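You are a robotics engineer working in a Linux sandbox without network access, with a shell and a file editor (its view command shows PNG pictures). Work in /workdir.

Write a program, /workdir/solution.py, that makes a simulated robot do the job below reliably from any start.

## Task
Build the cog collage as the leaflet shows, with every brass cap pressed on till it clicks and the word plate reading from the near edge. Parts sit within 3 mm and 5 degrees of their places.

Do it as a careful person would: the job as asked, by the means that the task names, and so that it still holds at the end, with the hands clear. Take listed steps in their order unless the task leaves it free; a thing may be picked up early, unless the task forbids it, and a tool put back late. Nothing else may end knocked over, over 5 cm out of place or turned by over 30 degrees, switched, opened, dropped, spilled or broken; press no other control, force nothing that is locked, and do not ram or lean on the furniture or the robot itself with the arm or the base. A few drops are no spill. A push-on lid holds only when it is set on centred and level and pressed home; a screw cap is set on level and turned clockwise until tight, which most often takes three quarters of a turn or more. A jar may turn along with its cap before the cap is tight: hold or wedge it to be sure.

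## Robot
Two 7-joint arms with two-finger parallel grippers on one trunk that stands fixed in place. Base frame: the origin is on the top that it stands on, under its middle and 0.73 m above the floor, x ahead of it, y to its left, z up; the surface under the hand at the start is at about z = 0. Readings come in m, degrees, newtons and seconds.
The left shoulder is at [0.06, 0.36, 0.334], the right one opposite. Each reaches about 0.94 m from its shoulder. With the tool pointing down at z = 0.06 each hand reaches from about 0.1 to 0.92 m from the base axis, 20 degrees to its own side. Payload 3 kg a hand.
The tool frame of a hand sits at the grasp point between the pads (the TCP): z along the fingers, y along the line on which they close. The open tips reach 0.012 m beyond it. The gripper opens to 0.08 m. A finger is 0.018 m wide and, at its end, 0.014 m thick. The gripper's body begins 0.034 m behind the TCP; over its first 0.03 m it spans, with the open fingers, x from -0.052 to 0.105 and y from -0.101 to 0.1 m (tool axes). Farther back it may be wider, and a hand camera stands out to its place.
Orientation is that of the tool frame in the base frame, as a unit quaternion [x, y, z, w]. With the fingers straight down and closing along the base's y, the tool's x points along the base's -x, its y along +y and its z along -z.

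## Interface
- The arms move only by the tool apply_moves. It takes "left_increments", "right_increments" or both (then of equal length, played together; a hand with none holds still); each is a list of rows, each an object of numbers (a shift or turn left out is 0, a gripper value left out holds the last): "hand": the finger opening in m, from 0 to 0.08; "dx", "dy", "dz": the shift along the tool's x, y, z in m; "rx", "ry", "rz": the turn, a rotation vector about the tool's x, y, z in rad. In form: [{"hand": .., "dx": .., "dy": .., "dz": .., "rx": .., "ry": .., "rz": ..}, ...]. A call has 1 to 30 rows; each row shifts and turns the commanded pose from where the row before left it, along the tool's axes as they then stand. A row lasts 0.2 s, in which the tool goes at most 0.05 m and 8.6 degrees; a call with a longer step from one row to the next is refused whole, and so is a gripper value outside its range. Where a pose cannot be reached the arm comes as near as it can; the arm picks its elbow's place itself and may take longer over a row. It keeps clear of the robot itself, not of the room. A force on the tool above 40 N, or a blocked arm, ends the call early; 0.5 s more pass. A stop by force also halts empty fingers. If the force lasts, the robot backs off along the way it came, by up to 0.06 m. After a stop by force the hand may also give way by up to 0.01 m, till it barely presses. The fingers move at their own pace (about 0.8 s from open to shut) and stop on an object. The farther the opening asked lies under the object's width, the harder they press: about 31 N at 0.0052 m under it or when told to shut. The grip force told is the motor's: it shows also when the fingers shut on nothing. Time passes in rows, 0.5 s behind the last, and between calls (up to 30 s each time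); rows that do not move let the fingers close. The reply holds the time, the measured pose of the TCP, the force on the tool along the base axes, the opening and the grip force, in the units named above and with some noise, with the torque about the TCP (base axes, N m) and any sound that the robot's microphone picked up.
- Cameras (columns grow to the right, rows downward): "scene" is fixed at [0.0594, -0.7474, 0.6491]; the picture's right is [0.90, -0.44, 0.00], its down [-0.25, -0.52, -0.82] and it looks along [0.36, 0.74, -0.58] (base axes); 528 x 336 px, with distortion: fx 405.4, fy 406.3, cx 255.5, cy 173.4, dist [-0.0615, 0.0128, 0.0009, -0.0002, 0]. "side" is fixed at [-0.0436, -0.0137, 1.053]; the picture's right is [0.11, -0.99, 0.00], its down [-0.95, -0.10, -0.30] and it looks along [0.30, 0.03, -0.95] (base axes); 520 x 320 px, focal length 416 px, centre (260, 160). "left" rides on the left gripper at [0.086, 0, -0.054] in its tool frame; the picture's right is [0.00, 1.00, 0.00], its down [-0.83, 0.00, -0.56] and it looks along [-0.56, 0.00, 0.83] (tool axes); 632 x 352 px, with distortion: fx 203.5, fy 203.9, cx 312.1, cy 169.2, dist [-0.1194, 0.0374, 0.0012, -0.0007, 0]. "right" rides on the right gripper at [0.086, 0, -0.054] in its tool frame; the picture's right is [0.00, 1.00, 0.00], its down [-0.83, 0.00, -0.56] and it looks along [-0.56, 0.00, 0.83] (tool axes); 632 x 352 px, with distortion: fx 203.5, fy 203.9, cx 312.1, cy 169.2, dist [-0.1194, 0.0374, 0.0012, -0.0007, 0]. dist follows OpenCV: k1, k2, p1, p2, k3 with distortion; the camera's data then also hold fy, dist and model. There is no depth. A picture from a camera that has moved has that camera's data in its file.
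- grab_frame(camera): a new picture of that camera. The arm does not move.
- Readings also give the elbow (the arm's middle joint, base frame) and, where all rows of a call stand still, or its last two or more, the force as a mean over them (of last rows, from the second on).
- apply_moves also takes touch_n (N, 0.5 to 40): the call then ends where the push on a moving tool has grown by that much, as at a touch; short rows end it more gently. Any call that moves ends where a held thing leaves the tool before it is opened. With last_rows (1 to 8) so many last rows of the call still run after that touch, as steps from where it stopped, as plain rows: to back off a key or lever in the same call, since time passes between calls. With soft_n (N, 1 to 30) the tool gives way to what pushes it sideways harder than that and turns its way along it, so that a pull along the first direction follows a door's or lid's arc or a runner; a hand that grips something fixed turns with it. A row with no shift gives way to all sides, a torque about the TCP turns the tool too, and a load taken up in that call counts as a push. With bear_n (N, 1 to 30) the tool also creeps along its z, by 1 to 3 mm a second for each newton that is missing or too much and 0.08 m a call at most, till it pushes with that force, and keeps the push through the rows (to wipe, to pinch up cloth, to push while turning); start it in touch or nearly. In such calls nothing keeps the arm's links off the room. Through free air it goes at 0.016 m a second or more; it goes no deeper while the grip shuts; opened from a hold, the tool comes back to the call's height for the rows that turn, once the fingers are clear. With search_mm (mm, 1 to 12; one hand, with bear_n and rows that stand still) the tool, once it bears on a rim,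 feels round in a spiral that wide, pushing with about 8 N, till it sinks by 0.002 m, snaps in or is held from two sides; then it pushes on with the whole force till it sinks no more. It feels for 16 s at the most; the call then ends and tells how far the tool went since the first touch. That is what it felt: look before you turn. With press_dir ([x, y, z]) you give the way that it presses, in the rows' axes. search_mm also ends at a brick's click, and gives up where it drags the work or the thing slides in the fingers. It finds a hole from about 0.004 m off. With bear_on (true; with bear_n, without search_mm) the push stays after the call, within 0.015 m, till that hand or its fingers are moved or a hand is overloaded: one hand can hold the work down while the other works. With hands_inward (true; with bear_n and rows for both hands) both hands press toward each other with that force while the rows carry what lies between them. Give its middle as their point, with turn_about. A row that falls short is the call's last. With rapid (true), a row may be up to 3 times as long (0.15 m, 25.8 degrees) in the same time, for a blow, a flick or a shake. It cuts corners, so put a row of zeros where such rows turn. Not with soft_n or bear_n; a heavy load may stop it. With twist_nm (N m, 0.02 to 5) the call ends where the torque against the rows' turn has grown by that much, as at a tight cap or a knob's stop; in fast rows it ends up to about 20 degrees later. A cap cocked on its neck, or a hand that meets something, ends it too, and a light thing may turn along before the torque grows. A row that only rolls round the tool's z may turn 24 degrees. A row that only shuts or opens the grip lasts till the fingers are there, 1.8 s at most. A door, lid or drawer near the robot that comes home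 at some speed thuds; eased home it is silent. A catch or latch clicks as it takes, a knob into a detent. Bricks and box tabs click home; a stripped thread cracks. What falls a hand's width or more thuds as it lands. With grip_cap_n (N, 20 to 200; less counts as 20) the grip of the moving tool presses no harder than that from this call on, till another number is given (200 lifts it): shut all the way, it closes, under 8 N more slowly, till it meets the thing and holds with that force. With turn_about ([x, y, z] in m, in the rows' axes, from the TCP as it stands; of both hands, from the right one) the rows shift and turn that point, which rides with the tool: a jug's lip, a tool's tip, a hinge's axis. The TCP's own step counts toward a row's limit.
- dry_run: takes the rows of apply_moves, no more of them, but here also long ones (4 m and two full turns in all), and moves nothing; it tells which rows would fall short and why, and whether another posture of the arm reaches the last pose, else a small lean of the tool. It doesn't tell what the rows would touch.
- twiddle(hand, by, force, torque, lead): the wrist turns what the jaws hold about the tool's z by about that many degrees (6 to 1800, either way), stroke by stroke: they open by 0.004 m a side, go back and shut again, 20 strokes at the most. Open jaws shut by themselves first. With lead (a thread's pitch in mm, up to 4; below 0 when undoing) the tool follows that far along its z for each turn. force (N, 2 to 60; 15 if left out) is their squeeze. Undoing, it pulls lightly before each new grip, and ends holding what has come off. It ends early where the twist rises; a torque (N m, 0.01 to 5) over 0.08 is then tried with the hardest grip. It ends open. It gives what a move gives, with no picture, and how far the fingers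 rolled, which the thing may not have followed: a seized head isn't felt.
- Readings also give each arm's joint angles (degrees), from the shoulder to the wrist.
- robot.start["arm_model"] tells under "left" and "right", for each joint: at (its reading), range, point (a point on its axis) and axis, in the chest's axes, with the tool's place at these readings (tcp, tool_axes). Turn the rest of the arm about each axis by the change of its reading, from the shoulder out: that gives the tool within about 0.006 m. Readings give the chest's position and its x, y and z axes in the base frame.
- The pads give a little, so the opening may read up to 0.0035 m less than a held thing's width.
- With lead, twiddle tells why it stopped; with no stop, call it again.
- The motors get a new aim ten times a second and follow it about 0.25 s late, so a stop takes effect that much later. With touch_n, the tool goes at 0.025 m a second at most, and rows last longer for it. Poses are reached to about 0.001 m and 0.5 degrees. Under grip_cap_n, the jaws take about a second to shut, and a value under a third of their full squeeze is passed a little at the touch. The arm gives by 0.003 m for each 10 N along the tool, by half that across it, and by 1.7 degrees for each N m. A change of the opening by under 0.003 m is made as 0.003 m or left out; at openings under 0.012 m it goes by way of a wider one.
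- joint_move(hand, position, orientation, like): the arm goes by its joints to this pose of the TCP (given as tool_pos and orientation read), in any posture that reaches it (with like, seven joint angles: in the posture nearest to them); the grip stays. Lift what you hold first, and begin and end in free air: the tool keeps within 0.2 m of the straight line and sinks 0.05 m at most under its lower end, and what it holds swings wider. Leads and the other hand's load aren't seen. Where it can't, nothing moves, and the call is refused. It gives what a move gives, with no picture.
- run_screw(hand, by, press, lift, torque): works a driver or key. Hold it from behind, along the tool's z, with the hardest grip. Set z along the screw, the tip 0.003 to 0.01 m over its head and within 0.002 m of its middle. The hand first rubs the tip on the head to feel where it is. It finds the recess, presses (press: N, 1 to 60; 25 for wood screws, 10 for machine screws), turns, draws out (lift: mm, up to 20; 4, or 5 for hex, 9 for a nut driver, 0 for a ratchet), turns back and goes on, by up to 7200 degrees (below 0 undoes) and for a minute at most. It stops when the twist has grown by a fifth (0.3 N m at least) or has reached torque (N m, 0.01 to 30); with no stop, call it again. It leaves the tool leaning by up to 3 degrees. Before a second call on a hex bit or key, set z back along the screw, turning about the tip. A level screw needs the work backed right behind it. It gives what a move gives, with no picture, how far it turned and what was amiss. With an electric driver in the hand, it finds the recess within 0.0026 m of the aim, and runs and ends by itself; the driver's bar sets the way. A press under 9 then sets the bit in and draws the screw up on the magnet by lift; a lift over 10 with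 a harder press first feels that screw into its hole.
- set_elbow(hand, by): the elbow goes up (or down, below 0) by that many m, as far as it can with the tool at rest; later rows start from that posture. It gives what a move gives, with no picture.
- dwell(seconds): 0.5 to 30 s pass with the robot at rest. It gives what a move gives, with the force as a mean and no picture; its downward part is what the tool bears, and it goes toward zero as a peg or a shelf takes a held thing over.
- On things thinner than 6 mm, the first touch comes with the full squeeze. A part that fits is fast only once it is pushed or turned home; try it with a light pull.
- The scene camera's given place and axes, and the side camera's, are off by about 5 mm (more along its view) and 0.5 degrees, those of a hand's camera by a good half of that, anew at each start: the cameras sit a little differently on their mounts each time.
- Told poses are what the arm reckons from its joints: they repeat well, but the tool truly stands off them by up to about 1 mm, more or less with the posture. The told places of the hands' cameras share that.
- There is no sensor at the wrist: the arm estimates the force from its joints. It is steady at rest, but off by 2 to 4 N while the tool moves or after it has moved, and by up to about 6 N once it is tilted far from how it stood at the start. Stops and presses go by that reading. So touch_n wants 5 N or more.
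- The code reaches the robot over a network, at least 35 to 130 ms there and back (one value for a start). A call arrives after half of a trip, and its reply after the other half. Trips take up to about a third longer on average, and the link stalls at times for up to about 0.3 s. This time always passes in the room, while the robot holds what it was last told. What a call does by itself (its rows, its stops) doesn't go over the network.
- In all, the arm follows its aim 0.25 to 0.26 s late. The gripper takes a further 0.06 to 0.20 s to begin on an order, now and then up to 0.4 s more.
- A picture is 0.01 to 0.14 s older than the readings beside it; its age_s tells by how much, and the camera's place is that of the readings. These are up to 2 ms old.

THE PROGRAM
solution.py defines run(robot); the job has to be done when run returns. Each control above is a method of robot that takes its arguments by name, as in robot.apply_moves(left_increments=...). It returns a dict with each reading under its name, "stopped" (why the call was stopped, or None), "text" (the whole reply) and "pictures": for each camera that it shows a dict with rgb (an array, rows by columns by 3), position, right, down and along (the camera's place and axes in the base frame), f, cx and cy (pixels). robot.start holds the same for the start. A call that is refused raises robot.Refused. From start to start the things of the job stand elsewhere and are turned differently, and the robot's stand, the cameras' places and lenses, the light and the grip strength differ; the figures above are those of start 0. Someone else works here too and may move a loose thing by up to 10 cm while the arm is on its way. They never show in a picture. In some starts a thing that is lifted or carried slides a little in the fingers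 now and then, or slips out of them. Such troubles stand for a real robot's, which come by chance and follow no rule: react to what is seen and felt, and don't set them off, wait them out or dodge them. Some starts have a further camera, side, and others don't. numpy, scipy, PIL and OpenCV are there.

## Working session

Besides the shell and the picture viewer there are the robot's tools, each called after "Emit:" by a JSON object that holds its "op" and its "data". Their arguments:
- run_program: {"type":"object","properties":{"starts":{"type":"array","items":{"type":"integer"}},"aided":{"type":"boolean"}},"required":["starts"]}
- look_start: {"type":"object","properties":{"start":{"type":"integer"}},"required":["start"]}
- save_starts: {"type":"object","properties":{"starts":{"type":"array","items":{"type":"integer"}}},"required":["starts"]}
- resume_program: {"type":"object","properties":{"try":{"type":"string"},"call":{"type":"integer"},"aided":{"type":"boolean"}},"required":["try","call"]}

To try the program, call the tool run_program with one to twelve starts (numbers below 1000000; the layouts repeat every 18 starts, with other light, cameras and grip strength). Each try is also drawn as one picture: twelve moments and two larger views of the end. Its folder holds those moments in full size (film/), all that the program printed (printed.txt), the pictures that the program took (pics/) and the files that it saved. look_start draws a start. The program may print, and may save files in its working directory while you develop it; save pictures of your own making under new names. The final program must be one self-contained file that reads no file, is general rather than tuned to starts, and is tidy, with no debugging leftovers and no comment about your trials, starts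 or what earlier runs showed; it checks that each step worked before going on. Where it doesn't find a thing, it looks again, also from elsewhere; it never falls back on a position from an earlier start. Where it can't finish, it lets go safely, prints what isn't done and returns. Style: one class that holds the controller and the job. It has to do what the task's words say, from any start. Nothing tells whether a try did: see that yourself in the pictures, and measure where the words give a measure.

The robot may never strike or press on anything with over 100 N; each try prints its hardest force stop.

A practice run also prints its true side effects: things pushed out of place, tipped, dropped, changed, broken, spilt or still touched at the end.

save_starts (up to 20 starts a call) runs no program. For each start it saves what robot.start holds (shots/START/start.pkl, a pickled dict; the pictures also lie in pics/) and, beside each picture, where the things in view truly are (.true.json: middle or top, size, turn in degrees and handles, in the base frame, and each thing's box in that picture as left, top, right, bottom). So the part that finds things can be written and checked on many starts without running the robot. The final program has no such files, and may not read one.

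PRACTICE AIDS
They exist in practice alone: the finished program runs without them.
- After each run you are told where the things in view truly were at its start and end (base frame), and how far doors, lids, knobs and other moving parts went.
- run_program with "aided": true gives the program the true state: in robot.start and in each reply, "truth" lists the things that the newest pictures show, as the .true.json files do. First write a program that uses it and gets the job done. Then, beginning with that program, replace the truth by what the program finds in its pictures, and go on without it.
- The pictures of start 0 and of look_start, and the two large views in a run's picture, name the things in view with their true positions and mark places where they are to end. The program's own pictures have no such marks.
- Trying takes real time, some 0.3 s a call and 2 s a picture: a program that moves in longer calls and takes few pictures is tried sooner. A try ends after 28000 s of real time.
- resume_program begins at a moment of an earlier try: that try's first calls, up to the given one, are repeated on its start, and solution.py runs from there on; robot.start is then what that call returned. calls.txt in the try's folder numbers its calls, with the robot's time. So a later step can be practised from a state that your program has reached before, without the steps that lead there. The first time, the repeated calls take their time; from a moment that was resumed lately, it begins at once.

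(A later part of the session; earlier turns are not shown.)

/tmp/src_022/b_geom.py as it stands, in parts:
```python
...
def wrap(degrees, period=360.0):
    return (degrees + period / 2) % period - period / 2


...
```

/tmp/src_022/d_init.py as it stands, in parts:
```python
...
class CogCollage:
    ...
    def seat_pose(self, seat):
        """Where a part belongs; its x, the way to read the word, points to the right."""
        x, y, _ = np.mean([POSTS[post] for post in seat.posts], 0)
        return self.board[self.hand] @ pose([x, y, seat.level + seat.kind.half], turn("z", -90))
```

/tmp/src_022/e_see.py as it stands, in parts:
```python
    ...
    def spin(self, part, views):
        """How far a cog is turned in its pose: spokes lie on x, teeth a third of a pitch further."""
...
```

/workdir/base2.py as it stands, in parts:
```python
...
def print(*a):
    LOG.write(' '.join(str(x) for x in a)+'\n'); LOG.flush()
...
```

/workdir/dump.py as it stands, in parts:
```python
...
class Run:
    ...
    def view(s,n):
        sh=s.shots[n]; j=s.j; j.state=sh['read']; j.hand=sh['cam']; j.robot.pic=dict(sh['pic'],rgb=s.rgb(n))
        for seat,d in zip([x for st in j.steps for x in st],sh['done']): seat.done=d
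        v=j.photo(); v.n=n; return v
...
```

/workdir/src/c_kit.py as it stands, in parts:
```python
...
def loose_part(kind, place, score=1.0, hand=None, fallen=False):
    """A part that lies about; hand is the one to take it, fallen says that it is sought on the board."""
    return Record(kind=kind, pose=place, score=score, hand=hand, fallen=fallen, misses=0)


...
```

View /workdir/v/a.png

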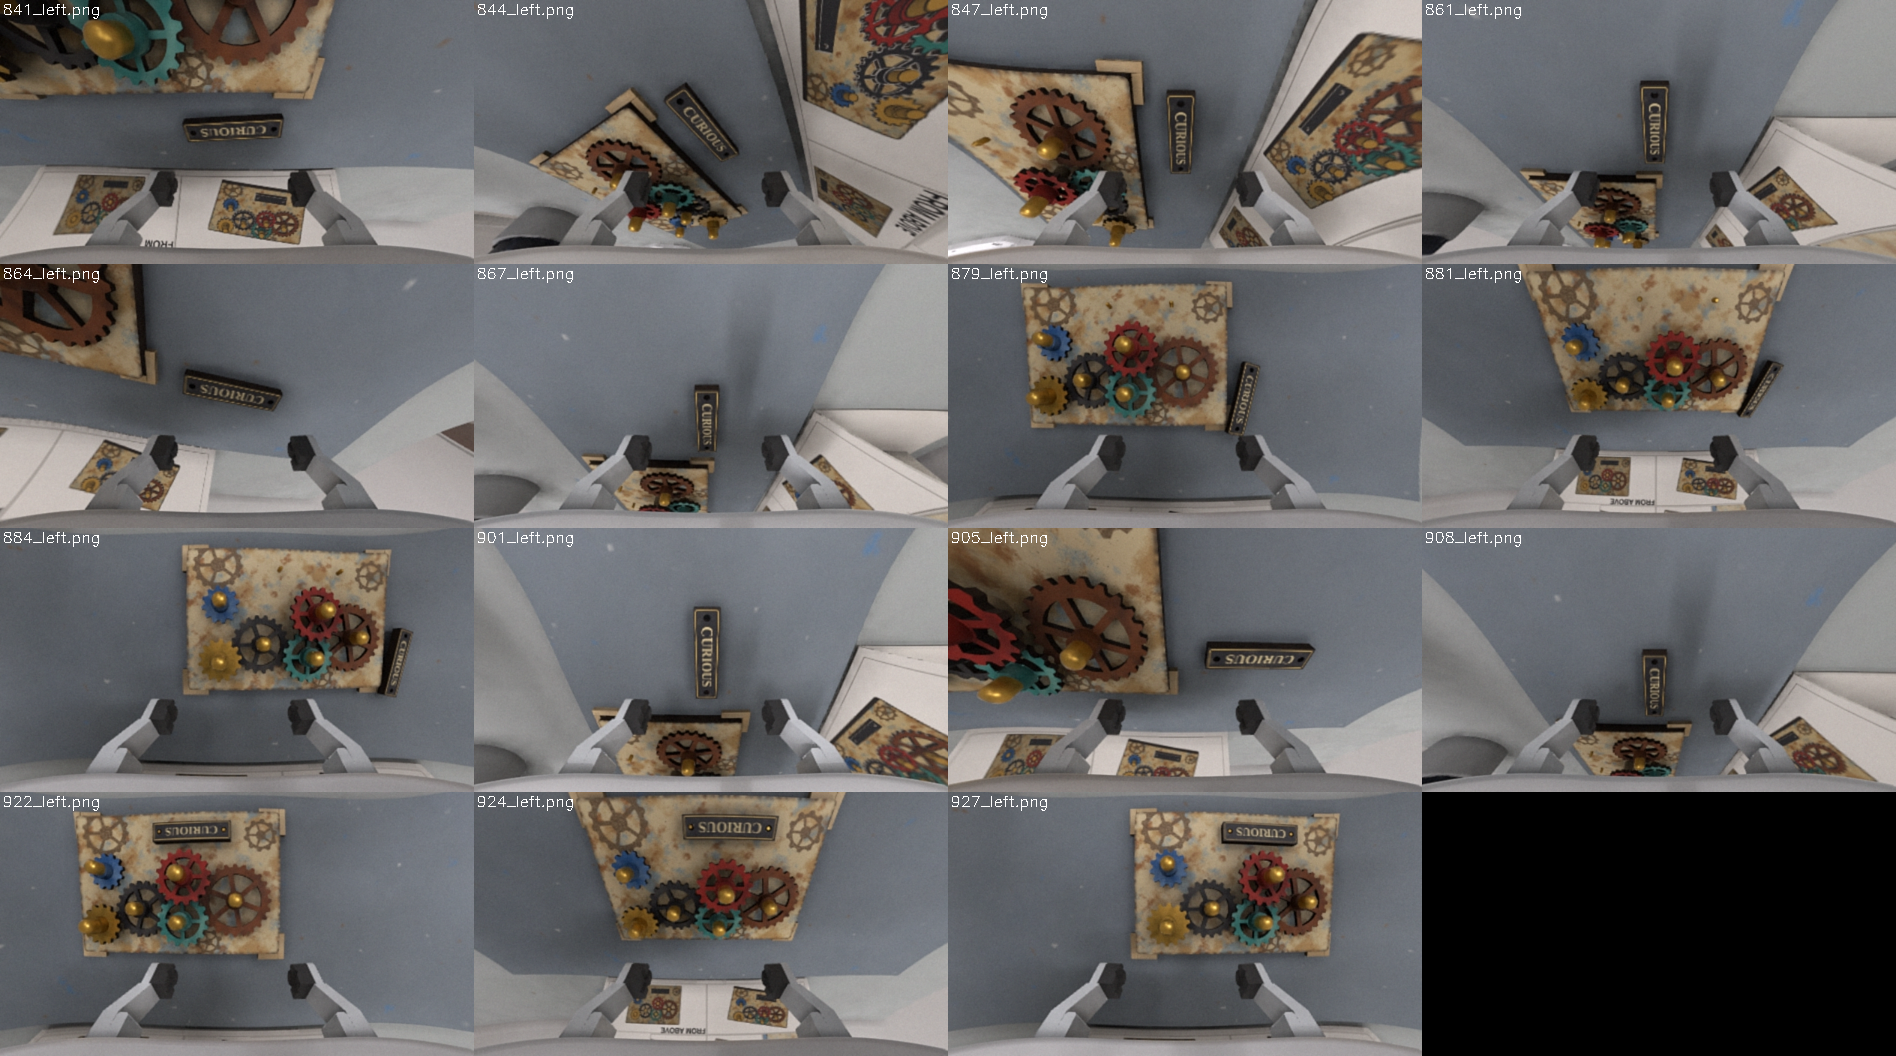

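```bash
cd /workdir && cat > t33.py <<'E'
from dump import *
import collections
E=collections.defaultdict(list)
for name in sorted(os.listdir('runs')):
    if not os.path.exists(f'runs/{name}/dump.pkl') or name<'018' or name in('021_start40','021_start47'): continue
    r=Run(name); n=len(r.shots)
    row=[]
    for trip in ([n-3,n-2,n-1],):
        V=[r.view(i) for i in trip]
        for seat in [s for st in r.j.steps for s in st if s.kind.shape=='cog']:
            place=r.j.seat_pose(seat)
            a=wrap(r.j.spin(loose_part(seat.kind,place),V),360/seat.kind.turns)
            t=[t for i in trip for t in r.shots[i]['truth'] if t['name']==seat.kind.name][0]
            true=wrap(t['yaw']+90,360/seat.kind.turns)
            E[seat.kind.name].append(a-true); row.append('%s %+.1f/%+.0f'%(seat.kind.name[:5],a,true))
    print(name,*row)
for k,v in E.items(): print(k,np.mean(v).round(2),np.std(v).round(2),np.abs(v).max().round(1))
E
OMP_NUM_THREADS=1 python t33.py
```

```text
018_start19 blue  -4.5/-5 black -0.5/+0 brown +0.8/+0 gold  +3.6/+4 teal  +0.2/+0 red c -0.2/+0
018_start20 blue  -6.5/-6 black +21.0/+21 brown +4.8/+4 gold  +0.4/+0 teal  +0.2/+0 red c +0.8/+1
018_start21 blue  -0.8/-1 black +0.0/+0 brown +0.5/+0 gold  -0.9/-0 teal  +0.2/+0 red c +0.5/+0
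018_start27 blue  +0.0/+0 black -0.5/+0 brown +0.5/+1 gold  -0.8/-1 teal  +0.0/+0 red c +0.5/+0
018_start33 blue  -0.5/+0 black -1.5/-2 brown +1.0/+1 gold  -0.5/-1 teal  +0.0/+0 red c +0.2/+0
018_start34 blue  +0.0/-1 black +0.0/+0 brown -0.2/+0 gold  -0.7/-1 teal  -0.5/+0 red c -0.5/-1
019_start36 blue  -1.8/+0 black -1.2/-1 brown -0.8/+0 gold  +0.5/+0 teal  +0.8/+0 red c +0.2/+0
019_start40 blue  -0.8/-1 black +0.5/+0 brown +0.5/+1 gold  -12.6/-12 teal  +0.5/+1 red c +0.8/+0
019_start42 blue  -1.2/-1 black +0.0/+0 brown +1.0/+1 gold  +4.9/+5 teal  -2.5/-2 red c +0.5/+0
019_start43 blue  -0.5/-1 black -3.0/-3 brown +4.8/+5 gold  -0.8/-0 teal  +0.0/+0 red c +0.8/+1
019_start44 blue  -0.8/+0 black +2.5/+3 brown -0.8/+0 gold  +0.3/+1 teal  +0.2/+0 red c +0.5/+0
019_start46 blue  -0.2/+0 black +0.2/+1 brown +0.5/+0 gold  +0.2/+0 teal  -0.5/+0 red c +0.0/+0
020_start41 blue  -0.2/-1 black +0.0/+0 brown -2.0/-2 gold  -0.1/+0 teal  +0.0/+0 red c +0.2/+0
020_start47 blue  -0.5/+0 black +1.0/+1 brown +0.2/+0 gold  -0.2/+1 teal  -4.2/-4 red c -0.5/-1
020_start48 blue  -0.5/+0 black -0.5/+0 brown +0.5/+0 gold  -0.3/+0 teal  +0.5/+0 red c +0.8/+1
020_start49 blue  -0.8/-1 black -0.2/+0 brown -0.2/+0 gold  +0.1/+0 teal  +0.0/+0 red c +0.0/+0
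020_start50 blue  +0.2/+0 black +2.8/+3 brown +3.0/+3 gold  -0.3/-0 teal  +0.5/+1 red c -1.2/-1
020_start53 blue  -2.0/-2 black -0.2/+0 brown -0.5/+0 gold  +0.1/+0 teal  -0.2/+0 red c +0.5/+0
021_start38 blue  -0.5/-1 black -0.2/+0 brown +0.2/+0 gold  -0.7/-1 teal  -0.2/-1 red c +0.5/+0
021_start42 blue  -1.0/-1 black -0.2/+0 brown -0.2/+0 gold  +0.1/-0 teal  -3.5/-3 red c +0.5/+0
022_start40 blue  -0.8/-1 black +0.0/+0 brown +0.0/+0 gold  -0.3/-0 teal  +0.5/+0 red c +0.5/+0
022_start47 blue  +0.0/+0 black +2.5/+2 brown +0.0/+0 gold  -1.6/-1 teal  +0.2/+0 red c +0.0/+0
022_start54 blue  +0.8/+0 black -0.8/+0 brown -0.2/+0 gold  +3.1/+2 teal  +0.2/+0 red c +0.0/+0
022_start55 blue  -1.8/-2 black -2.8/-3 brown +0.2/+0 gold  -1.5/-1 teal  +0.5/+0 red c -1.0/-1
022_start56 blue  +0.0/+0 black +0.5/+1 brown -1.0/-1 gold  +0.5/+0 teal  +0.8/+0 red c +1.5/+1
022_start57 blue  -2.5/-3 black +0.0/+0 brown +1.2/+0 gold  -0.2/-0 teal  +0.5/+0 red c +0.2/+0
blue cog 0.04 0.56 1.8
black cog -0.14 0.34 0.8
brown cog 0.03 0.47 1.2
gold cog -0.13 0.34 0.8
teal cog 0.09 0.42 0.8
red cog 0.23 0.31 0.8
```

```bash
cd /workdir && md5sum solution.py && wc -l src/*.py && cat mk.sh && cat src/h_job.py
```

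```text
cc183a35d49faa7606fbbee7f4eb3bed  solution.py
   21 src/a_head.py
  152 src/b_geom.py
  246 src/c_kit.py
   52 src/d_init.py
  334 src/e_see.py
  233 src/f_plan.py
   80 src/g_move.py
  351 src/h_job.py
  115 src/z_dev.py
 1584 total
#!/bin/sh
cd /workdir
if [ "$1" = final ]; then cat src/[a-y]_*.py > solution.py; else cat src/[a-z]_*.py > solution.py; fi
python -c "import ast;ast.parse(open('solution.py').read())" && wc -l solution.py

    # ---------------------------------------------------------------- looking

    def view_from(self, place, relief=None):
        """Goes to a tool pose, opens the fingers there and takes a picture."""
        if not self.travel(place, relief):
            self.failed.append(place)
        if self.opening() < 0.078 and overlap(self.relief().loose, self.tool(self.hand), hand_points(0.08)) < 0:
            self.grip(0.08)
        return self.photo()

    def sweep(self, reach):
        """Pictures from above of the working hand's half of the table."""
        side = SIDE[self.hand]
        return [self.view_from(pose([reach + 0.02 * (y > 0.4), y * side, 0.3], orient(-90 * side, 34)))
                for y in (0.5, 0.32, 0.14)]

    def study_board(self, rough, overview):
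        """Calibrates the working hand's camera on the board and finds the posts; True if that worked."""
        side = SIDE[self.hand]
        views = []
        for x, y, yaw, pitch, distance in (
                (0, 0, 170, 0, 0.2), (0.03, 0.04, 110, 10, 0.16), (0, -0.04, 50, 0, 0.2),
                (-0.02, -0.05, 0, 30, 0.18), (-0.02, 0.05, 0, 30, 0.18), (0, 0, -60, 0, 0.2)):
            place = aimed(rough[:3, 3] + [x, y * side, 0], orient(-yaw * side, pitch), distance)
            if np.isfinite(self.strain(place[None])[0]) and self.travel(place):
                views.append(self.photo())
        views += [view for view in overview if view.hand == self.hand][1:]
        board = self.calibrate(views, rough)
        board = board if board is None else self.find_posts(views, board)
        if board is None:
            return False
        self.board[self.hand] = board
        for view in overview:
            view.camera = view.told @ self.mount[view.hand]
        return True

    def get_bearings(self):
        """Finds the board, the mat and the loose parts; True if the board was found."""
        self.hand = "right"
        for reach in (0.38, 0.42, 0.35):
            views = []
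            for hand in SIDE:
                self.work_with(hand)
                views += self.sweep(reach)
            self.frame = self.find_board(views)
            if self.frame is None:
                continue
            self.mat = self.find_mat(views)
            self.map_terrain()
            rough, found = self.frame, []
            for view in views:
                self.balance(view)
            for hand in ("right", "left"):
                self.work_with(hand)
                found.append(self.study_board(rough, views))
            if all(found):
                self.frame = between(*self.board.values(), count=2)[0]
                self.mat = self.find_mat(views)
                self.map_terrain()
                self.loose = self.spot_parts(views)
                return True
        return False

    def look_again(self, reach):
        """Finds the loose parts anew, with both hands."""
        views = []
        for hand in sorted(SIDE, key=lambda hand: hand != self.hand):
            self.work_with(hand)
            views += self.sweep(reach)
        self.loose = self.spot_parts(views)

    def watch(self):
        """Pictures of the board from the same three places each time."""
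        return [self.view_from(aimed(self.frame[:3, 3] + [0, y * SIDE[self.hand], 0], orient(0, pitch), 0.18, up=14))
                for y, pitch in ((0.07, 30), (0, 2), (-0.07, 30))]

    def find_on_board(self, kind):
        """The part that has come to lie on the board since this hand last watched it, or None."""
        if self.hand not in self.before:
            return None
        views = self.watch()
        for view, before in zip(views, self.before[self.hand]):
            view.colour -= lighting(view.colour - before.colour)
            view.before = before
        return self.spot_fallen(kind, views)

    def look_at(self, target, earlier):
        """A close picture of a point from another side than the earlier ones, or None."""
        yaw, pitch, distance, right, up = np.array(list(product(
            np.arange(0, 360, 15), (-15, -4, 10, 22, 34, 46), (0.14, 0.17, 0.21), (0, -28, 28), (0, 22)))).T
        places = aimed(target, orient(yaw, pitch), distance, right, up)
        sights = unit(target - (places @ CAMERA)[:, :3, 3])
        cost = np.abs(pitch + 4) / 15 + distance / 0.03 + (np.abs(right) + up) / 20
        for view in earlier:
            cost += 8 * ramp(sights @ unit(target - view.told[:3, 3]), 0.45, 1.0) ** 2
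        relief = self.relief()
        relief.tight = np.maximum(relief.loose, relief.wide - 0.01)
        relief.loose = np.maximum(relief.loose, relief.wide)
        option = self.choose(places[:, None], cost + 9 * (sights[:, 2] > -0.6), [0.08], relief)
        return option if option is None else self.view_from(option[0], relief)

    def on_board(self, part):
        return self.ground(part.pose[None, :3, 3])[0] > self.frame[2, 3] - MM

    def inspect(self, part):
        """Measures a loose part from close by; False if it isn't there, None if this hand can't see it."""
        if part.fallen or self.on_board(part):
            found = self.find_on_board(part.kind)
            if found:
                part.pose, part.fallen = found.pose, True
            if part.fallen:
                return bool(found)
        views, found = [], None
        while len(views) < 4 and not (found and found.lead > 0.15 and found.score > 0.7):
            view = self.look_at(part.pose[:3, 3], views)
            if view is None:
                break
            views.append(view)
            if len(views) > 1:
                found = self.identify(part, views)
                if found.each.min() < 0.3 or self.seated(found):
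                    return False
                part.kind, part.pose = found.kind, found.pose
        return found and True

    def sees(self, kind, place):
        """Whether a new picture shows such a part at this pose."""
        return self.scorer(kind, [self.photo()], place[:3, 3])(place[None])[0, 0] > 0.3

    # ---------------------------------------------------------------- handling

    def holding(self):
        """Whether the opening suits the held part and is what it was when the fingers closed."""
        kind, opening = self.held.kind, self.opening()
        least = 2 * min(kind.radius, kind.half) if kind.shape == "peg" else kind.width
        return least - 3.5 * MM < opening < kind.width + 2 * MM and abs(opening - self.held.width) < 2 * MM

    def above(self, goal):
        return self.tool(self.hand)[2, 3] - goal[2, 3]

    def descend(self, goal):
        """Lowers the tool gently until it touches; returns how far above goal it ended."""
        self.follow([goal], 3 * MM, touch_n=6)
        return self.above(goal)

    def grasp(self, part, pick):
        """Closes the fingers on a part; True if they hold it."""
        near = self.near(pick)
        if not self.travel(self.eased(shifted(pick, UP * 0.045))):
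            return False
        if not (part.fallen or self.sees(part.kind, part.pose)):
            return False
        self.grip(opening_for(part, pick))
        if not (self.follow([near], touch_n=8) and self.settle(near) and self.descend(pick) < 2.5 * MM):
            return False
        if self.state["stopped"]:
            self.follow([shifted(self.aim[self.hand], UP * MM)])
        self.grip(0)
        self.held = Record(kind=part.kind, pose=gripped(part, self.tool(self.hand)), width=self.opening())
        return self.holding()

    def take(self, part, pick):
        """Grips a part and lifts it; True if it came along."""
        if self.grasp(part, pick) and self.follow([self.near(pick)], 0.015) and self.holding():
            self.loose = [other for other in self.loose if other is not part]
            return True
        self.failed.append(pick)
        self.let_go()
        return False

    def let_go(self):
        """Opens the fingers a little and draws them up."""
        if self.held:
            self.grip(max(self.opening() + 6 * MM, self.held.kind.width))
            self.held = None
        self.settle(shifted(self.tool(self.hand), UP * LIFT), 2 * MM)

    def at_free_spot(self):
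        """The tool pose, turned as it is now, that stands the held part on a free place."""
        place = self.aim[self.hand] @ self.held.pose
        foot = [*place[:2, 3], carry(place, self.held.kind.solid)[:, 2].min()]
        return shifted(self.aim[self.hand], self.free_spot(place[:3, 3], self.relief()) - foot)

    def lower_at(self, goal):
        """Lowers the held part at goal, unless it is lost; False if it comes down on something else."""
        arrived = self.opening() > 5 * MM and self.travel(shifted(goal, UP * LIFT))
        return not arrived or self.descend(shifted(goal, -UP * MM)) < 3.5 * MM

    def put_down(self, goal):
        """Sets down what the fingers hold, and notes where to look for it."""
        held = self.held
        if not self.lower_at(goal):
            self.loose.append(loose_part(held.kind, goal @ held.pose, score=0.0))  # Marks what is in the way.
            self.lower_at(self.at_free_spot())
        lost = self.opening() < 5 * MM
        self.loose.append(loose_part(held.kind, self.tool(self.hand) @ held.pose, hand=self.hand, fallen=lost))
        self.let_go()

    def press_home(self, put, width):
        """Presses a cap that touches its post harder and harder; True once it has clicked."""
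        if self.clicked() or self.holding() and self.bear(12):
            return True
        if self.holding() and self.above(put) > 4 * MM and self.bear(12, search_mm=width):
            return True
        return any(self.holding() and self.above(put) < 4 * MM and self.bear(force) for force in (20, 28))

    def slide_home(self, put, width, free):
        """Feels for the post, whose end is free above put; True once the part is on it.

        A part that binds on the way down is left to drop: drawn up again, it would lift the board.
        """
        if self.holding() and self.above(put) > 2 * MM:
            self.bear(8, search_mm=width)
        return self.holding() and self.above(put) < free - 5 * MM

    def fit_on(self, seat, put):
        """Lowers the held part over its post; True if it went on."""
        put = shifted(put, self.seat_pose(seat)[:3, 3] - (put @ self.held.pose)[:3, 3])
        free = POSTS[seat.posts[0]][2] - seat.level
        over = shifted(put, UP * (free + 5 * MM))
        if self.travel(over):
            for width in (4, 7):
                if self.holding() and self.settle(over) and self.holding():
                    self.descend(shifted(put, -UP * MM))
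                    if self.press_home(put, width) if seat.kind is CAP else self.slide_home(put, width, free):
                        return True
        return False

    def straighten(self, seat, put, angle):
        """Turns a cog back by this angle on its post; put and the result are the tool poses that leave it.

        The hub may roll a little as the fingers close, so they take it as they left it if they can.
        """
        kind, place = seat.kind, self.seat_pose(seat)
        back = place @ np.linalg.inv(spun(place, angle))
        options = np.array([[put, back @ put], [np.linalg.inv(back) @ put, put]])
        plan = self.choose(options, np.array([0, 5]), (kind.width + 8 * MM, kind.width + 5 * MM), self.relief())
        if plan is None:
            return put
        if self.grasp(loose_part(kind, spun(place, angle), fallen=True), plan[0]):
            self.follow([back @ self.aim[self.hand]])
        self.let_go()
        return plan[1]

    def confirm(self, seat, put):
        """Counts a seat as filled, unless its part is seen to lie off it; a cap has clicked already."""
        kind = seat.kind
        for _ in range(0 if kind is CAP else 3):
            found = self.find_on_board(kind)
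            if not found or found.score < 0.4:
                break
            error = np.linalg.inv(self.seat_pose(seat)) @ found.pose
            raised = kind.shape != "peg" and (np.linalg.norm(error[2, :2]) > 0.2 or error[2, 3] > 3.5 * MM)
            if raised or np.linalg.norm(error[:2, 3]) > 7 * MM:
                self.loose.append(loose_part(kind, found.pose, hand=self.hand, fallen=True))
                return
            angle = wrap(np.degrees(np.arctan2(error[1, 0], error[0, 0])), 360 / kind.turns)
            if kind.shape != "cog" or abs(angle) < 3:
                break
            put = self.straighten(seat, put, angle)
        seat.done = True
        self.before = {}

    def push(self, part, start, end):
        """Slides a part over the mat with the fingers' edges."""
        self.grip(part.kind.radius)
        if self.travel(shifted(start, UP * 0.025)) and self.descend(start) < 2.5 * MM:
            self.follow([end], touch_n=12)
            way = self.tool(self.hand)[:3, 3] - start[:3, 3]
            part.pose = shifted(part.pose, way - 3 * MM * unit(way))
            self.follow([shifted(self.aim[self.hand], -3 * MM * unit(way))])
        self.let_go()

    def handle(self, part, step):
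        """Fits a part, or makes it easier to take; False if the parts have to be looked for again."""
        if self.hand not in self.before and not any(other.fallen for other in self.loose):
            self.before[self.hand] = self.watch()
        found = self.inspect(part)
        if found is False:
            self.doubts += [] if part.fallen else [part]
            return False
        seats = [seat for seat in step if seat.kind is part.kind and not seat.done]
        seat = max(seats, key=lambda seat: SIDE[self.hand] * self.seat_pose(seat)[1, 3])
        relief = self.relief(without=part)
        middle, upright = part.pose[:3, 3], part.pose[2, 2] > 0.99
        certain = found and upright and not (part.fallen and part.kind.shape == "peg")
        cramped = np.linalg.norm(self.free_spot(middle, relief) - middle) > 0.025
        awkward = found and (cramped or not upright)
        if certain and (plan := self.plan_fitting(part, seat, relief)) is not None:
            if self.take(part, plan[0]):
                if self.fit_on(seat, plan[1]):
                    self.let_go()
                    self.confirm(seat, plan[1])
                else:
                    self.put_down(self.at_free_spot())
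                return True
        elif awkward and (plan := self.plan_shifting(part, relief)) is not None:
            if self.take(part, plan[0]):
                self.put_down(plan[1])
                return True
        elif awkward and upright and (plan := self.plan_pushing(part, relief)) is not None:
            self.push(part, *plan[:2])
            return True
        else:
            part.hand, part.fallen = OTHER[self.hand], False
        part.misses += 1
        return part.misses < (6 if part.fallen else 3)

    # ---------------------------------------------------------------- the job

    def nearer_hand(self, part):
        return part.hand or ("left" if part.pose[1, 3] > self.frame[1, 3] else "right")

    def urgency(self, part):
        """Fallen parts come first, then those that were seen well and lie on the working hand's side."""
        return part.fallen, part.score - 0.4 * part.misses + 0.3 * (self.nearer_hand(part) == self.hand)

    def do_step(self, step):
        """Fills the seats of one of the leaflet's steps; True if all are filled."""
        for attempt in range(10 + 5 * len(step)):
            families = [seat.kind.family for seat in step if not seat.done]
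            if not families:
                break
            parts = [part for part in self.loose if part.kind.family in families]
            if parts:
                part = max(parts, key=self.urgency)
                self.work_with(self.nearer_hand(part))
            if not parts or not self.handle(part, step):
                self.look_again((0.38, 0.42, 0.35)[attempt % 3])
        return all(seat.done for seat in step)

    def run(self):
        """Does the steps in their order, clears the hands and tells what is left."""
        try:
            if self.get_bearings():
                all(self.do_step(step) for step in self.steps)
        except Exception as error:  # Whatever went wrong, the hands are still to be cleared.
            print(f"Stopped early: {error}")
        with suppress(self.robot.Refused):
            if self.held:
                self.put_down(self.at_free_spot())
            self.park()
        for seat in self.seats(False):
            print(f"Not done: the {seat.kind.name} is not fitted (post: {', '.join(seat.posts)}).")


def run(robot):
    with warnings.catch_warnings():
        warnings.simplefilter("ignore", RuntimeWarning)
        CogCollage(robot).run()
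```

```bash
cd /workdir && cat src/a_head.py src/b_geom.py src/c_kit.py src/d_init.py
```

```text
"""Builds the cog collage.

The hand cameras find the board, its posts and the loose parts.  Each part is then measured from
close by, taken by the nearer hand and lowered over its post by feel, in the leaflet's order.
Poses are 4 x 4 matrices in the base frame, lengths are in m and angles in degrees.
"""
import re
import warnings
from contextlib import suppress
from itertools import islice, product
from types import SimpleNamespace as Record

import cv2
import numpy as np
from scipy.optimize import least_squares
from scipy.spatial.transform import Rotation

MM = 0.001
UP = np.array([0.0, 0.0, 1.0])
SIDE = {"left": 1, "right": -1}
OTHER = {"left": "right", "right": "left"}


# -------------------------------------------------------------------- geometry and images

def unit(vector):
    return vector / np.linalg.norm(vector, axis=-1, keepdims=True)


def ramp(value, low, high):
    """0 at low, 1 at high and level beyond them."""
    return np.clip((value - low) / (high - low), 0.0, 1.0)


def wrap(degrees, period=360.0):
    return (degrees + period / 2) % period - period / 2


def turn(axes, *degrees):
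    """Rotation matrices from Euler angles, which may be arrays."""
    angles = np.stack(np.broadcast_arrays(*degrees), -1)
    flat = Rotation.from_euler(axes, angles.reshape(-1, len(degrees)), degrees=True).as_matrix()
    return flat.reshape(angles.shape[:-1] + (3, 3))


def pose(position, axes):
    """4 x 4 poses from positions and rotation matrices, broadcast against each other."""
    position, axes = np.asarray(position, float), np.asarray(axes, float)
    out = np.zeros(np.broadcast_shapes(position.shape[:-1], axes.shape[:-2]) + (4, 4))
    out[..., :3, :3], out[..., :3, 3], out[..., 3, 3] = axes, position, 1.0
    return out


def shifted(poses, offset):
    return pose(poses[..., :3, 3] + offset, poses[..., :3, :3])


def spun(place, degrees):
    """A pose turned about its own z."""
    return place @ pose([0, 0, 0], turn("z", degrees))


def between(start, goal, shift=np.inf, degrees=np.inf, count=1):
    """Evenly spaced poses after start up to goal: count of them, or more to keep the steps this small."""
    way = goal[:3, 3] - start[:3, 3]
    angle = Rotation.from_matrix(goal[:3, :3] @ start[:3, :3].T).as_rotvec(degrees=True)
    count = int(np.ceil(max(count, np.linalg.norm(way) / shift, np.linalg.norm(angle) / degrees)))
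    share = np.arange(1, count + 1)[:, None] / count
    turns = Rotation.from_rotvec(share * angle, degrees=True).as_matrix()
    return pose(start[:3, 3] + share * way, turns @ start[:3, :3])


def carry(poses, points):
    """The points, given in the frame of each pose, in the frame that holds the poses."""
    return points @ np.swapaxes(poses[..., :3, :3], -1, -2) + poses[..., None, :3, 3]


def gap(first, second):
    """The distance between two poses."""
    return np.linalg.norm(first[:3, 3] - second[:3, 3])


def grid(xs, ys, z=0.0):
    return np.stack(np.broadcast_arrays(xs[:, None], ys[None, :], z), -1)


def blur(image, sigma):
    """Gaussian blur that skips missing pixels."""
    known = np.isfinite(image).astype(np.float32)
    total = cv2.GaussianBlur(np.nan_to_num(image).astype(np.float32), (0, 0), sigma)
    return total / np.maximum(cv2.GaussianBlur(known, (0, 0), sigma), 1e-3)


def median(stack):
    """The median along the first axis, skipping missing values."""
    ordered, count = np.sort(stack, 0), np.isfinite(stack).sum(0, keepdims=True)
    return sum(np.take_along_axis(ordered, index // 2, 0)[0] for index in (count - 1, count)) / 2


def correlation(samples, pattern):
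    """How well each row of samples matches a pattern; it fades when over half of them are missing."""
    pattern = pattern + 0 * samples
    samples, pattern = [rows - np.nanmean(rows, -1, keepdims=True) for rows in (samples, pattern)]
    match = np.nanmean(samples * pattern, -1) / np.nanstd(samples, -1) / np.nanstd(pattern, -1)
    return np.nan_to_num(match) * ramp(np.isfinite(samples).mean(-1), 0, 0.5)


def read(image, columns, rows):
    """Interpolated values of an image; NaN outside it."""
    return cv2.remap(image, columns.astype(np.float32), rows.astype(np.float32),
                     cv2.INTER_LINEAR, borderValue=(np.nan,) * 4)


def project(view, points):
    """The columns and rows at which a view shows the points."""
    local = np.float32(points - view.camera[:3, 3]).reshape(-1, 3) @ np.float32(view.camera[:3, :3])
    x, y, depth = local.T.reshape((3,) + points.shape[:-1])
    depth = np.maximum(depth, 0.3 * np.hypot(x, y))
    x, y = x / depth, y / depth
    fx, fy, cx, cy, k1, k2, p1, p2, k3 = view.lens
    r2 = x * x + y * y
    radial = 1 + r2 * (k1 + r2 * (k2 + r2 * k3))
    return (fx * (x * radial + 2 * p1 * x * y + p2 * (r2 + 2 * x * x)) + cx,
            fy * (y * radial + 2 * p2 * x * y + p1 * (r2 + 2 * y * y)) + cy)


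def sample(view, points):
    """Log colours of a view where the points appear in it; NaN where they are hidden."""
    return read(view.colour, *project(view, points))


def on_level(eye, points, level):
    """Where the lines of sight through the points meet a level plane."""
    sight = points - eye
    return eye + sight * (level - eye[2]) / np.minimum(sight[..., 2:], -1e-6)


def climb(score, start, spread, rounds, samples=120):
    """Maximises score(candidates, progress) by sampling round the best candidates so far."""
    random = np.random.default_rng(0)
    mean, shape = np.array(start, float), np.diag(np.square(spread))
    for step in range(rounds):
        trial = random.multivariate_normal(mean, shape, samples)
        best = trial[np.argsort(-score(trial, step / (rounds - 1)))[:samples // 8]]
        shape = 0.3 * shape + 0.7 * (best - mean).T @ (best - mean) / len(best)
        mean = best.mean(0)
    return mean


def tilting(start, end):
    """The smallest rotation that takes one direction to another."""
    axis = np.cross(start, end)
    angle = np.arctan2(np.linalg.norm(axis), start @ end)
    return Rotation.from_rotvec(unit(axis + 1e-12) * angle).as_matrix()


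def steepness(views, points):
    """Weights that favour near views which look straight down on the points."""
    sights = [np.float32(points - view.camera[:3, 3]) for view in views]
    return np.array([(sight[..., 2] / np.einsum("...i,...i", sight, sight)) ** 4 for sight in sights])


def blend(images, weights):
    """The weighted mean of images, skipping missing pixels."""
    return np.nansum(images * weights, 0) / (np.isfinite(images) * weights).sum(0)


def lighting(difference):
    """The smooth part of the difference between two pictures of the same surface."""
    coarse = difference[::4, ::4]
    level = np.nan_to_num(median(coarse.reshape(-1, 3)))
    rest = np.where(np.abs(coarse - level).max(-1, keepdims=True) < 0.25, coarse - level, np.nan)
    return level + cv2.resize(blur(rest, 4), difference.shape[1::-1])


# -------------------------------------------------------------------- the kit and the robot

def circle(radius, height, count):
    """Points round z, at a radius and a height in mm."""
    angle = np.linspace(0, 2 * np.pi, count, endpoint=False)
    return np.stack([radius * np.cos(angle), radius * np.sin(angle), height + 0 * angle], -1) * MM


def lathe(profile, step):
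    """Points on the surface that (radius, height) corners in mm sweep about z."""
    rings = np.vstack([np.linspace(a, b, int(np.hypot(*np.subtract(b, a)) / step) + 2)
                       for a, b in zip(profile, profile[1:])])
    return np.vstack([circle(radius, z, int(6.3 * radius / step) + 1) for radius, z in rings])


def box(xs, ys, zs, step):
    """Points on the faces of a box whose limits are given in mm."""
    ticks = [np.linspace(low, high, int((high - low) / step) + 2) for low, high in (xs, ys, zs)]
    points = np.stack(np.meshgrid(*ticks), -1).reshape(-1, 3)
    return points[((points == points.min(0)) | (points == points.max(0))).any(1)] * MM


# Each kind of part is described about its middle, with z along its hole.  tint is its hue as
# log(red / green) + j log(blue / green), None for black; half is half its height; width is what
# the fingers hold, and they may reach down to floor; it looks the same in so many turns about z.
def cog(name, radius, teeth, spokes, tint):
    """A toothed disc under a hub."""
    faces = (-3,) if tint else (-3, -7)
    return Record(
        name=name + " cog", family=name + " cog", shape="cog", tint=tint, teeth=teeth,
        spokes=spokes, radius=radius * MM, half=7 * MM, fringe=1.7 * MM, width=19.5 * MM,
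        floor=-2 * MM, holes=(), turns=np.gcd(teeth, spokes),
        outline=np.vstack([circle(radius, z, 48) for z in faces]),
        solid=lathe([(0, 7), (10, 7), (10, -3), (radius + 2, -3), (radius + 2, -7)], 0.7))


def skin(radius, half):
    """Points on a spacer, their normals and whether they look into its hole."""
    rings = [(circle(r, end * half, count), end * UP, r < 3)
             for end in (1, -1) for r, count in ((1, 8), (5, 10), (6.8, 14))]
    rings += [(circle(radius, z, 20), circle(1000, 0, 20), False) for z in np.arange(1.25 - half, half, 2.5)]
    return [np.concatenate([np.broadcast_to(ring[field], ring[0].shape) for ring in rings]) for field in range(3)]


def peg(name, family, profile, tint, holes):
    """A small round part; holes names the ends that are open."""
    radius, half = np.max(profile, 0)
    return Record(
        name=name, family=family, shape="peg", tint=tint, radius=radius * MM, half=half * MM, turns=24,
        fringe=0.0, width=2 * max(radius, half) * MM, floor=-half * MM, holes=holes, skin=skin(radius, half),
        outline=np.vstack([circle(r, z, 24 if r else 1) for r, z in profile]),
        solid=lathe(profile, 0.7))


BLUE = cog("blue", 21, 12, 0, -0.27 + 0.28j)
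BLACK = cog("black", 33, 20, 5, None)
BROWN = cog("brown", 41, 24, 6, 0.47 - 0.33j)
GOLD = cog("gold", 23, 14, 0, 0.28 - 0.74j)
TEAL = cog("teal", 28, 16, 4, -0.38 - 0.09j)
RED = cog("red", 28, 16, 6, 0.82 - 0.10j)
SHORT = peg("short spacer", "spacer", [(0, 5), (8, 5), (8, -5), (0, -5)], 0.19 - 0.3j, (1, -1))
TALL = peg("tall spacer", "spacer", [(0, 10), (8, 10), (8, -10), (0, -10)], 0.19 - 0.3j, (1, -1))
CAP = peg("cap", "cap", [(0, 7), (3.4, 6.6), (6, 5.2), (7.2, 3.4), (7.2, -6.6), (0, -6.6)], 0.25 - 0.69j, (-1,))
PLATE = Record(
    name="word plate", family="word plate", shape="plate", tint=None, radius=46 * MM,
    half=4.5 * MM, fringe=0.0, width=22 * MM, floor=-4.5 * MM, holes=(), turns=1,
    outline=box((-45, 45), (-11, 11), (-4.5, 4.5), 99), solid=box((-45, 45), (-11, 11), (-4.5, 4.5), 0.7))
WORD = np.array([[dot == "#" for dot in row] for row in (
    "..######..###...##..#####.....##....####.....##...##...####.",
    ".####..#..###...##.########..###...##..###..###...##.###.##.",
    "####......###...#...###.###..###..##....##..###....#.###....",
    "####......###...#...###.###..###..##....###.###....#.#####..",
    "###.......###...#...######...###.###....###.###....#..#####.",
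    "###.......###...#...######...###..##....###.###....#...#####",
    "####......###...#...######...###..##....###.###....#.....###",
    "####......####.##...##..###..###..###...##...###..#..##..###",
    ".#######...#####...####..###.###...######....######..######.")], float)
# The plate's face, one dot to a millimetre: the word inside a border.
FACE = blur(np.pad(np.pad(np.pad(WORD, ((4, 5), (13, 13))), 1, constant_values=1), 1), 0.7).T.ravel()
FACE_POINTS = grid(np.arange(-44.5, 45) * MM, np.arange(10.5, -11, -1) * MM, PLATE.half).reshape(-1, 3)

# The board as the leaflet draws it, in mm from the middle of its top: x away from the near edge,
# y to the left.  Posts and pins are (x, y, height).
BOARD_SIZE = np.array([170, 250, 12]) * MM
POSTS = {name: np.array(place) * MM for name, place in {
    "brown": (22, 72, 22), "teal": (44, 14, 32), "red": (-2, 18, 42), "black": (30, -38, 22),
    "gold": (48, -84, 32), "blue": (-16, -84, 22),
    "left pin": (-58, 59, 9), "right pin": (-58, -15, 9)}.items()}
LEAFLET_WIDTH, LEAFLET_DEPTH, LEAFLET_HEIGHT, LEAFLET_SLOPE = 0.42, 0.21, 0.27, np.tan(np.radians(60))

# The leaflet's steps; each seat is (kind, its posts, height of its underside in mm).
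STEPS = (
    [(BLUE, ["blue"], 0), (BLACK, ["black"], 0), (BROWN, ["brown"], 0)],
    [(SHORT, ["teal"], 0), (SHORT, ["gold"], 0), (TALL, ["red"], 0)],
    [(GOLD, ["gold"], 10), (TEAL, ["teal"], 10)],
    [(RED, ["red"], 20)],
    [(CAP, [post], POSTS[post][2] / MM - 7) for post in POSTS if "pin" not in post],
    [(PLATE, ["left pin", "right pin"], 0)])

# The robot.  FLANGE lies that far behind the TCP, PILLAR is the radius of an arm's base and LIFT the
# length of the straight way to a grasp.  Height maps have a cell for each point of MAP.
DOWN = np.diag([-1.0, 1.0, -1.0])
SHOULDER = {hand: np.array([0.06, 0.36 * side, 0.334]) for hand, side in SIDE.items()}
CAMERA = pose([0.086, 0, -0.054], turn("y", -34.23) @ turn("z", 90))
FLANGE = 0.207
LIFT = 0.022
PILLAR = 0.097
PITCHES = (-32, -29, -25, -18, -10, 0, 10, 20, 30, 38, 45, 49, 52, 55)
HAND_BODY = np.vstack([
    box((-22, 22), (-101, 101), (-60, -34), 5), box((-32, 32), (-103, 101), (-160, -60), 12),
    box((-52, -25), (-16, 16), (-85, -45), 6), carry(CAMERA, box((-18, 18), (-11, 20), (-28, -1.5), 6)),
    box((-45, 45), (-45, 45), (-260, -105), 15)])
FINGER = box((-9, 9), (0, 14), (-34, 12), 2.5)
FINGER[:, :2] *= 1 + ramp(FINGER[:, 2:], 12 * MM, -22 * MM) * [0.22, 0.86]
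MAP = grid(np.arange(-0.1, 0.8, MM), np.arange(-0.8, 0.8, MM))


def loose_part(kind, place, score=1.0, hand=None, fallen=False):
    """A part that lies about; hand is the one to take it, fallen says that it is sought on the board."""
    return Record(kind=kind, pose=place, score=score, hand=hand, fallen=fallen, misses=0)


def orient(yaw, pitch=0.0, roll=0.0):
    """Tool axes: pointing down, turned by yaw, then pitched and rolled."""
    return DOWN @ turn("ZYX", -np.asarray(yaw, float), pitch, roll)


def aimed(target, axes, distance, right=0.0, up=0.0):
    """Tool poses from which the camera sees the target, so many degrees off its picture's middle."""
    sight = (CAMERA[:3, :3] @ turn("YX", right, up))[..., 2] * np.asarray(distance)[..., None]
    return pose(target - (axes @ (CAMERA[:3, 3] + sight)[..., None])[..., 0], axes)


def hand_points(opening):
    """Points on the gripper at this opening, in the tool's frame."""
    finger = FINGER + [0, opening / 2, 0]
    return np.vstack([finger, finger * [1, -1, 1], HAND_BODY])


def opening_for(part, pick):
    """How wide the fingers have to open at this tool pose to pass a part."""
    return part.kind.width + 8 * MM + 2 * abs((part.pose - pick)[:3, 3] @ pick[:3, 1])


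def gripped(part, picks):
    """The part's pose in the tool's frame, once the fingers have closed at these tool poses."""
    held = np.linalg.inv(picks) @ part.pose
    held[..., 1, 3] = 0
    return held


def cells(points):
    """The indices of points in a height map."""
    index = np.clip((points[..., :2] - MAP[0, 0, :2]) / MM + 0.5, 0, np.array(MAP.shape[:2]) - 1).astype(int)
    return index[..., 0], index[..., 1]


def overlap(heights, place, points):
    """How deep points at this pose reach into a height map; below 0 they are clear of it."""
    points = carry(place, points)
    return (heights[cells(points)] - points[:, 2]).max()


# -------------------------------------------------------------------- how the parts look

def alignment(kind, axes, axis):
    """The cosine between axes of a part; a spacer is the same either way up."""
    return np.abs(axes @ axis) if len(kind.holes) == 2 else axes @ axis


def likeness(kind, look):
    """How much each pixel looks like this kind of part, from 0 to 1."""
    if kind.tint:
        tint = look.tint / kind.tint
        like = ramp(tint.real - 2 * np.maximum(np.abs(tint.imag) - 0.12, 0), 0.25, 0.75)
        if kind.family == "spacer":
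            like = like * ramp(tint.real, 1.9, 1.5)
    else:
        like = ramp(-look.light, 0.15, 0.6) * ramp(np.abs(look.tint), 0.4, 0.25)
        if kind is PLATE:
            like = np.maximum(like, ramp(-look.tint.imag, 0.08, 0.2) * ramp(np.abs(look.tint), 0.6, 0.45))
    return like * look.new


def stencil(kind, yaw, step):
    """A filter that answers 1 to a part's footprint standing alone."""
    ticks = np.arange(-int(kind.radius / step) - 5, int(kind.radius / step) + 6) * step
    local = grid(ticks, ticks) @ turn("z", yaw)
    if kind is PLATE:
        depth = (PLATE.outline.max(0) - np.abs(local))[..., :2].min(-1)
    else:
        depth = kind.radius - np.linalg.norm(local, axis=-1)
    inside, outside = (depth > MM) & (depth < 9 * MM), (depth < -4 * MM) & (depth > -9 * MM)
    return np.float32(inside / inside.sum() - outside / outside.sum())


def flatten(crop, poses, points):
    """Where points of a part at these poses lie in a close-up."""
    points = carry(crop.inverse @ poses, points)
    return points[..., :2] * crop.distance / np.maximum(points[..., 2:], MM)


def look_up(crop, image, flat):
    """The values of one of a close-up's images at these places in it."""
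    pixels = ((flat - crop.corner) / crop.step).reshape(len(flat), -1, 2)
    return read(image, pixels[..., 1], pixels[..., 0]).reshape(flat.shape[:-1])


def face_score(crop, poses, stage):
    """How well the plate's lettering fits a close-up at each pose."""
    return correlation(look_up(crop, crop.likes[stage], flatten(crop, poses, FACE_POINTS)), FACE)


def shading_score(kind, crop, poses, stage):
    """How well a spacer's light top, dark side and hole fit a close-up; on the board it has no clear outline."""
    points, facing, hollow = kind.skin
    flat = flatten(crop, poses, points)
    shade = np.where(hollow[:, 0], -1.3, 0.25 - 0.8 * (1 - poses[:, 2, :3] @ facing.T) ** 2.5)
    miss = np.abs(look_up(crop, crop.light, flat) - shade) / (0.3 - 0.3 * np.minimum(shade, 0))
    evidence = look_up(crop, crop.likes[stage], flat) - ramp(miss, 0.3, 1.2)
    weight = np.maximum(-(crop.inverse @ poses)[:, 2, :3] @ facing.T - 0.15, 0)
    seen = np.maximum((weight * np.isfinite(evidence)).sum(1), 0.6 * weight.sum(1))
    return np.nansum(evidence * weight, 1) / seen


def outline_score(kind, crop, poses, stage):
    """How well a part's outline, and at last its holes, fit a close-up at each pose."""
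    band = (3 * MM, 1.6 * MM, 0.9 * MM)[stage] + kind.fringe
    flat = flatten(crop, poses, kind.outline)
    corners = np.take_along_axis(flat, (flat @ circle(1000, 0, 24)[:, :2].T).argmax(1)[..., None], 1)
    sides = np.roll(corners, -1, 1) - corners
    outward = unit(sides[..., ::-1] * [1, -1] + 1e-9)[:, :, None]
    rim = corners[:, :, None] + sides[:, :, None] * np.array([1, 3, 5, 7])[:, None] / 8
    inside, outside = [look_up(crop, crop.likes[stage], rim + way * band * outward) for way in (-1, 1)]
    lengths = np.linalg.norm(sides, axis=-1)[..., None] + 0 * rim[..., 0]
    seen = np.maximum((lengths * np.isfinite(inside - outside)).sum((1, 2)), 0.5 * lengths.sum((1, 2)))
    value = np.nansum(np.clip(inside - outside, -1, 1) * lengths, (1, 2)) / seen
    for end in (1, -1) if kind.holes and stage == 2 else ():
        spots = np.vstack([circle(1, 0, 4), circle(5.5, 0, 8)]) + UP * end * kind.half
        face = look_up(crop, crop.light, flatten(crop, poses, spots))
        hole = np.nan_to_num(ramp(np.median(face[:, 4:], 1) - face[:, :4].mean(1), 0.15, 0.9))
        in_view = ramp(-end * (crop.inverse @ poses)[:, 2, 2], 0.2, 0.5)
        value += (0.3 * hole - 0.15 if end in kind.holes else -0.2 * hole) * in_view
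    return value


# -------------------------------------------------------------------- the controller

class CogCollage:
    """Drives both arms, keeps track of the parts and builds the collage."""

    def __init__(self, robot):
        self.robot = robot
        self.state = robot.start
        self.hand = None                                     # the working hand
        self.held = None                                     # the part between its fingers
        self.aim = {hand: self.tool(hand) for hand in SIDE}  # each hand's commanded pose
        self.mount = {hand: np.eye(4) for hand in SIDE}      # corrections of the cameras' places
        self.grey = {}                                       # the mat's colour in each camera
        self.board = {}                                      # the board's pose as each hand measured it
        self.frame = None                                    # the mean of those poses
        self.bare = {}                                       # each hand's picture of the empty board
        self.before = {}                                     # its pictures since the board last changed
        self.mat = None
        self.leaflet_back = np.inf
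        self.terrain = np.full(MAP.shape[:2], 0.28, np.float32)
        self.loose = []                                      # parts that lie about
        self.doubts = []                                     # sightings that a closer look didn't bear out
        self.failed = []                                     # tool poses that didn't work
        self.steps = [[Record(kind=kind, posts=posts, level=level * MM, done=False)
                       for kind, posts, level in step] for step in STEPS]

    def tool(self, hand):
        """A hand's measured pose."""
        axes = Rotation.from_quat(self.state[hand + "_orientation"]).as_matrix()
        return pose(self.state[hand + "_tool_pos"], axes)

    def opening(self):
        return self.state[self.hand + "_opening"]

    def seats(self, done):
        return [seat for step in self.steps for seat in step if seat.done == done]

    def wanted(self, like):
        """The kind of each part of this family that is still to be fitted."""
        return [seat.kind for seat in self.seats(False) if seat.kind.family == like.family]

    def seated(self, part):
        """Whether a sighting is only of a part that has been fitted already."""
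        return any(gap(self.seat_pose(seat), part.pose) < 8 * MM for seat in self.seats(True)
                   if seat.kind.shape == part.kind.shape)

    def seat_pose(self, seat):
        """Where a part belongs; its x, the way to read the word, points to the right."""
        x, y, _ = np.mean([POSTS[post] for post in seat.posts], 0)
        return self.board[self.hand] @ pose([x, y, seat.level + seat.kind.half], turn("z", -90))
```

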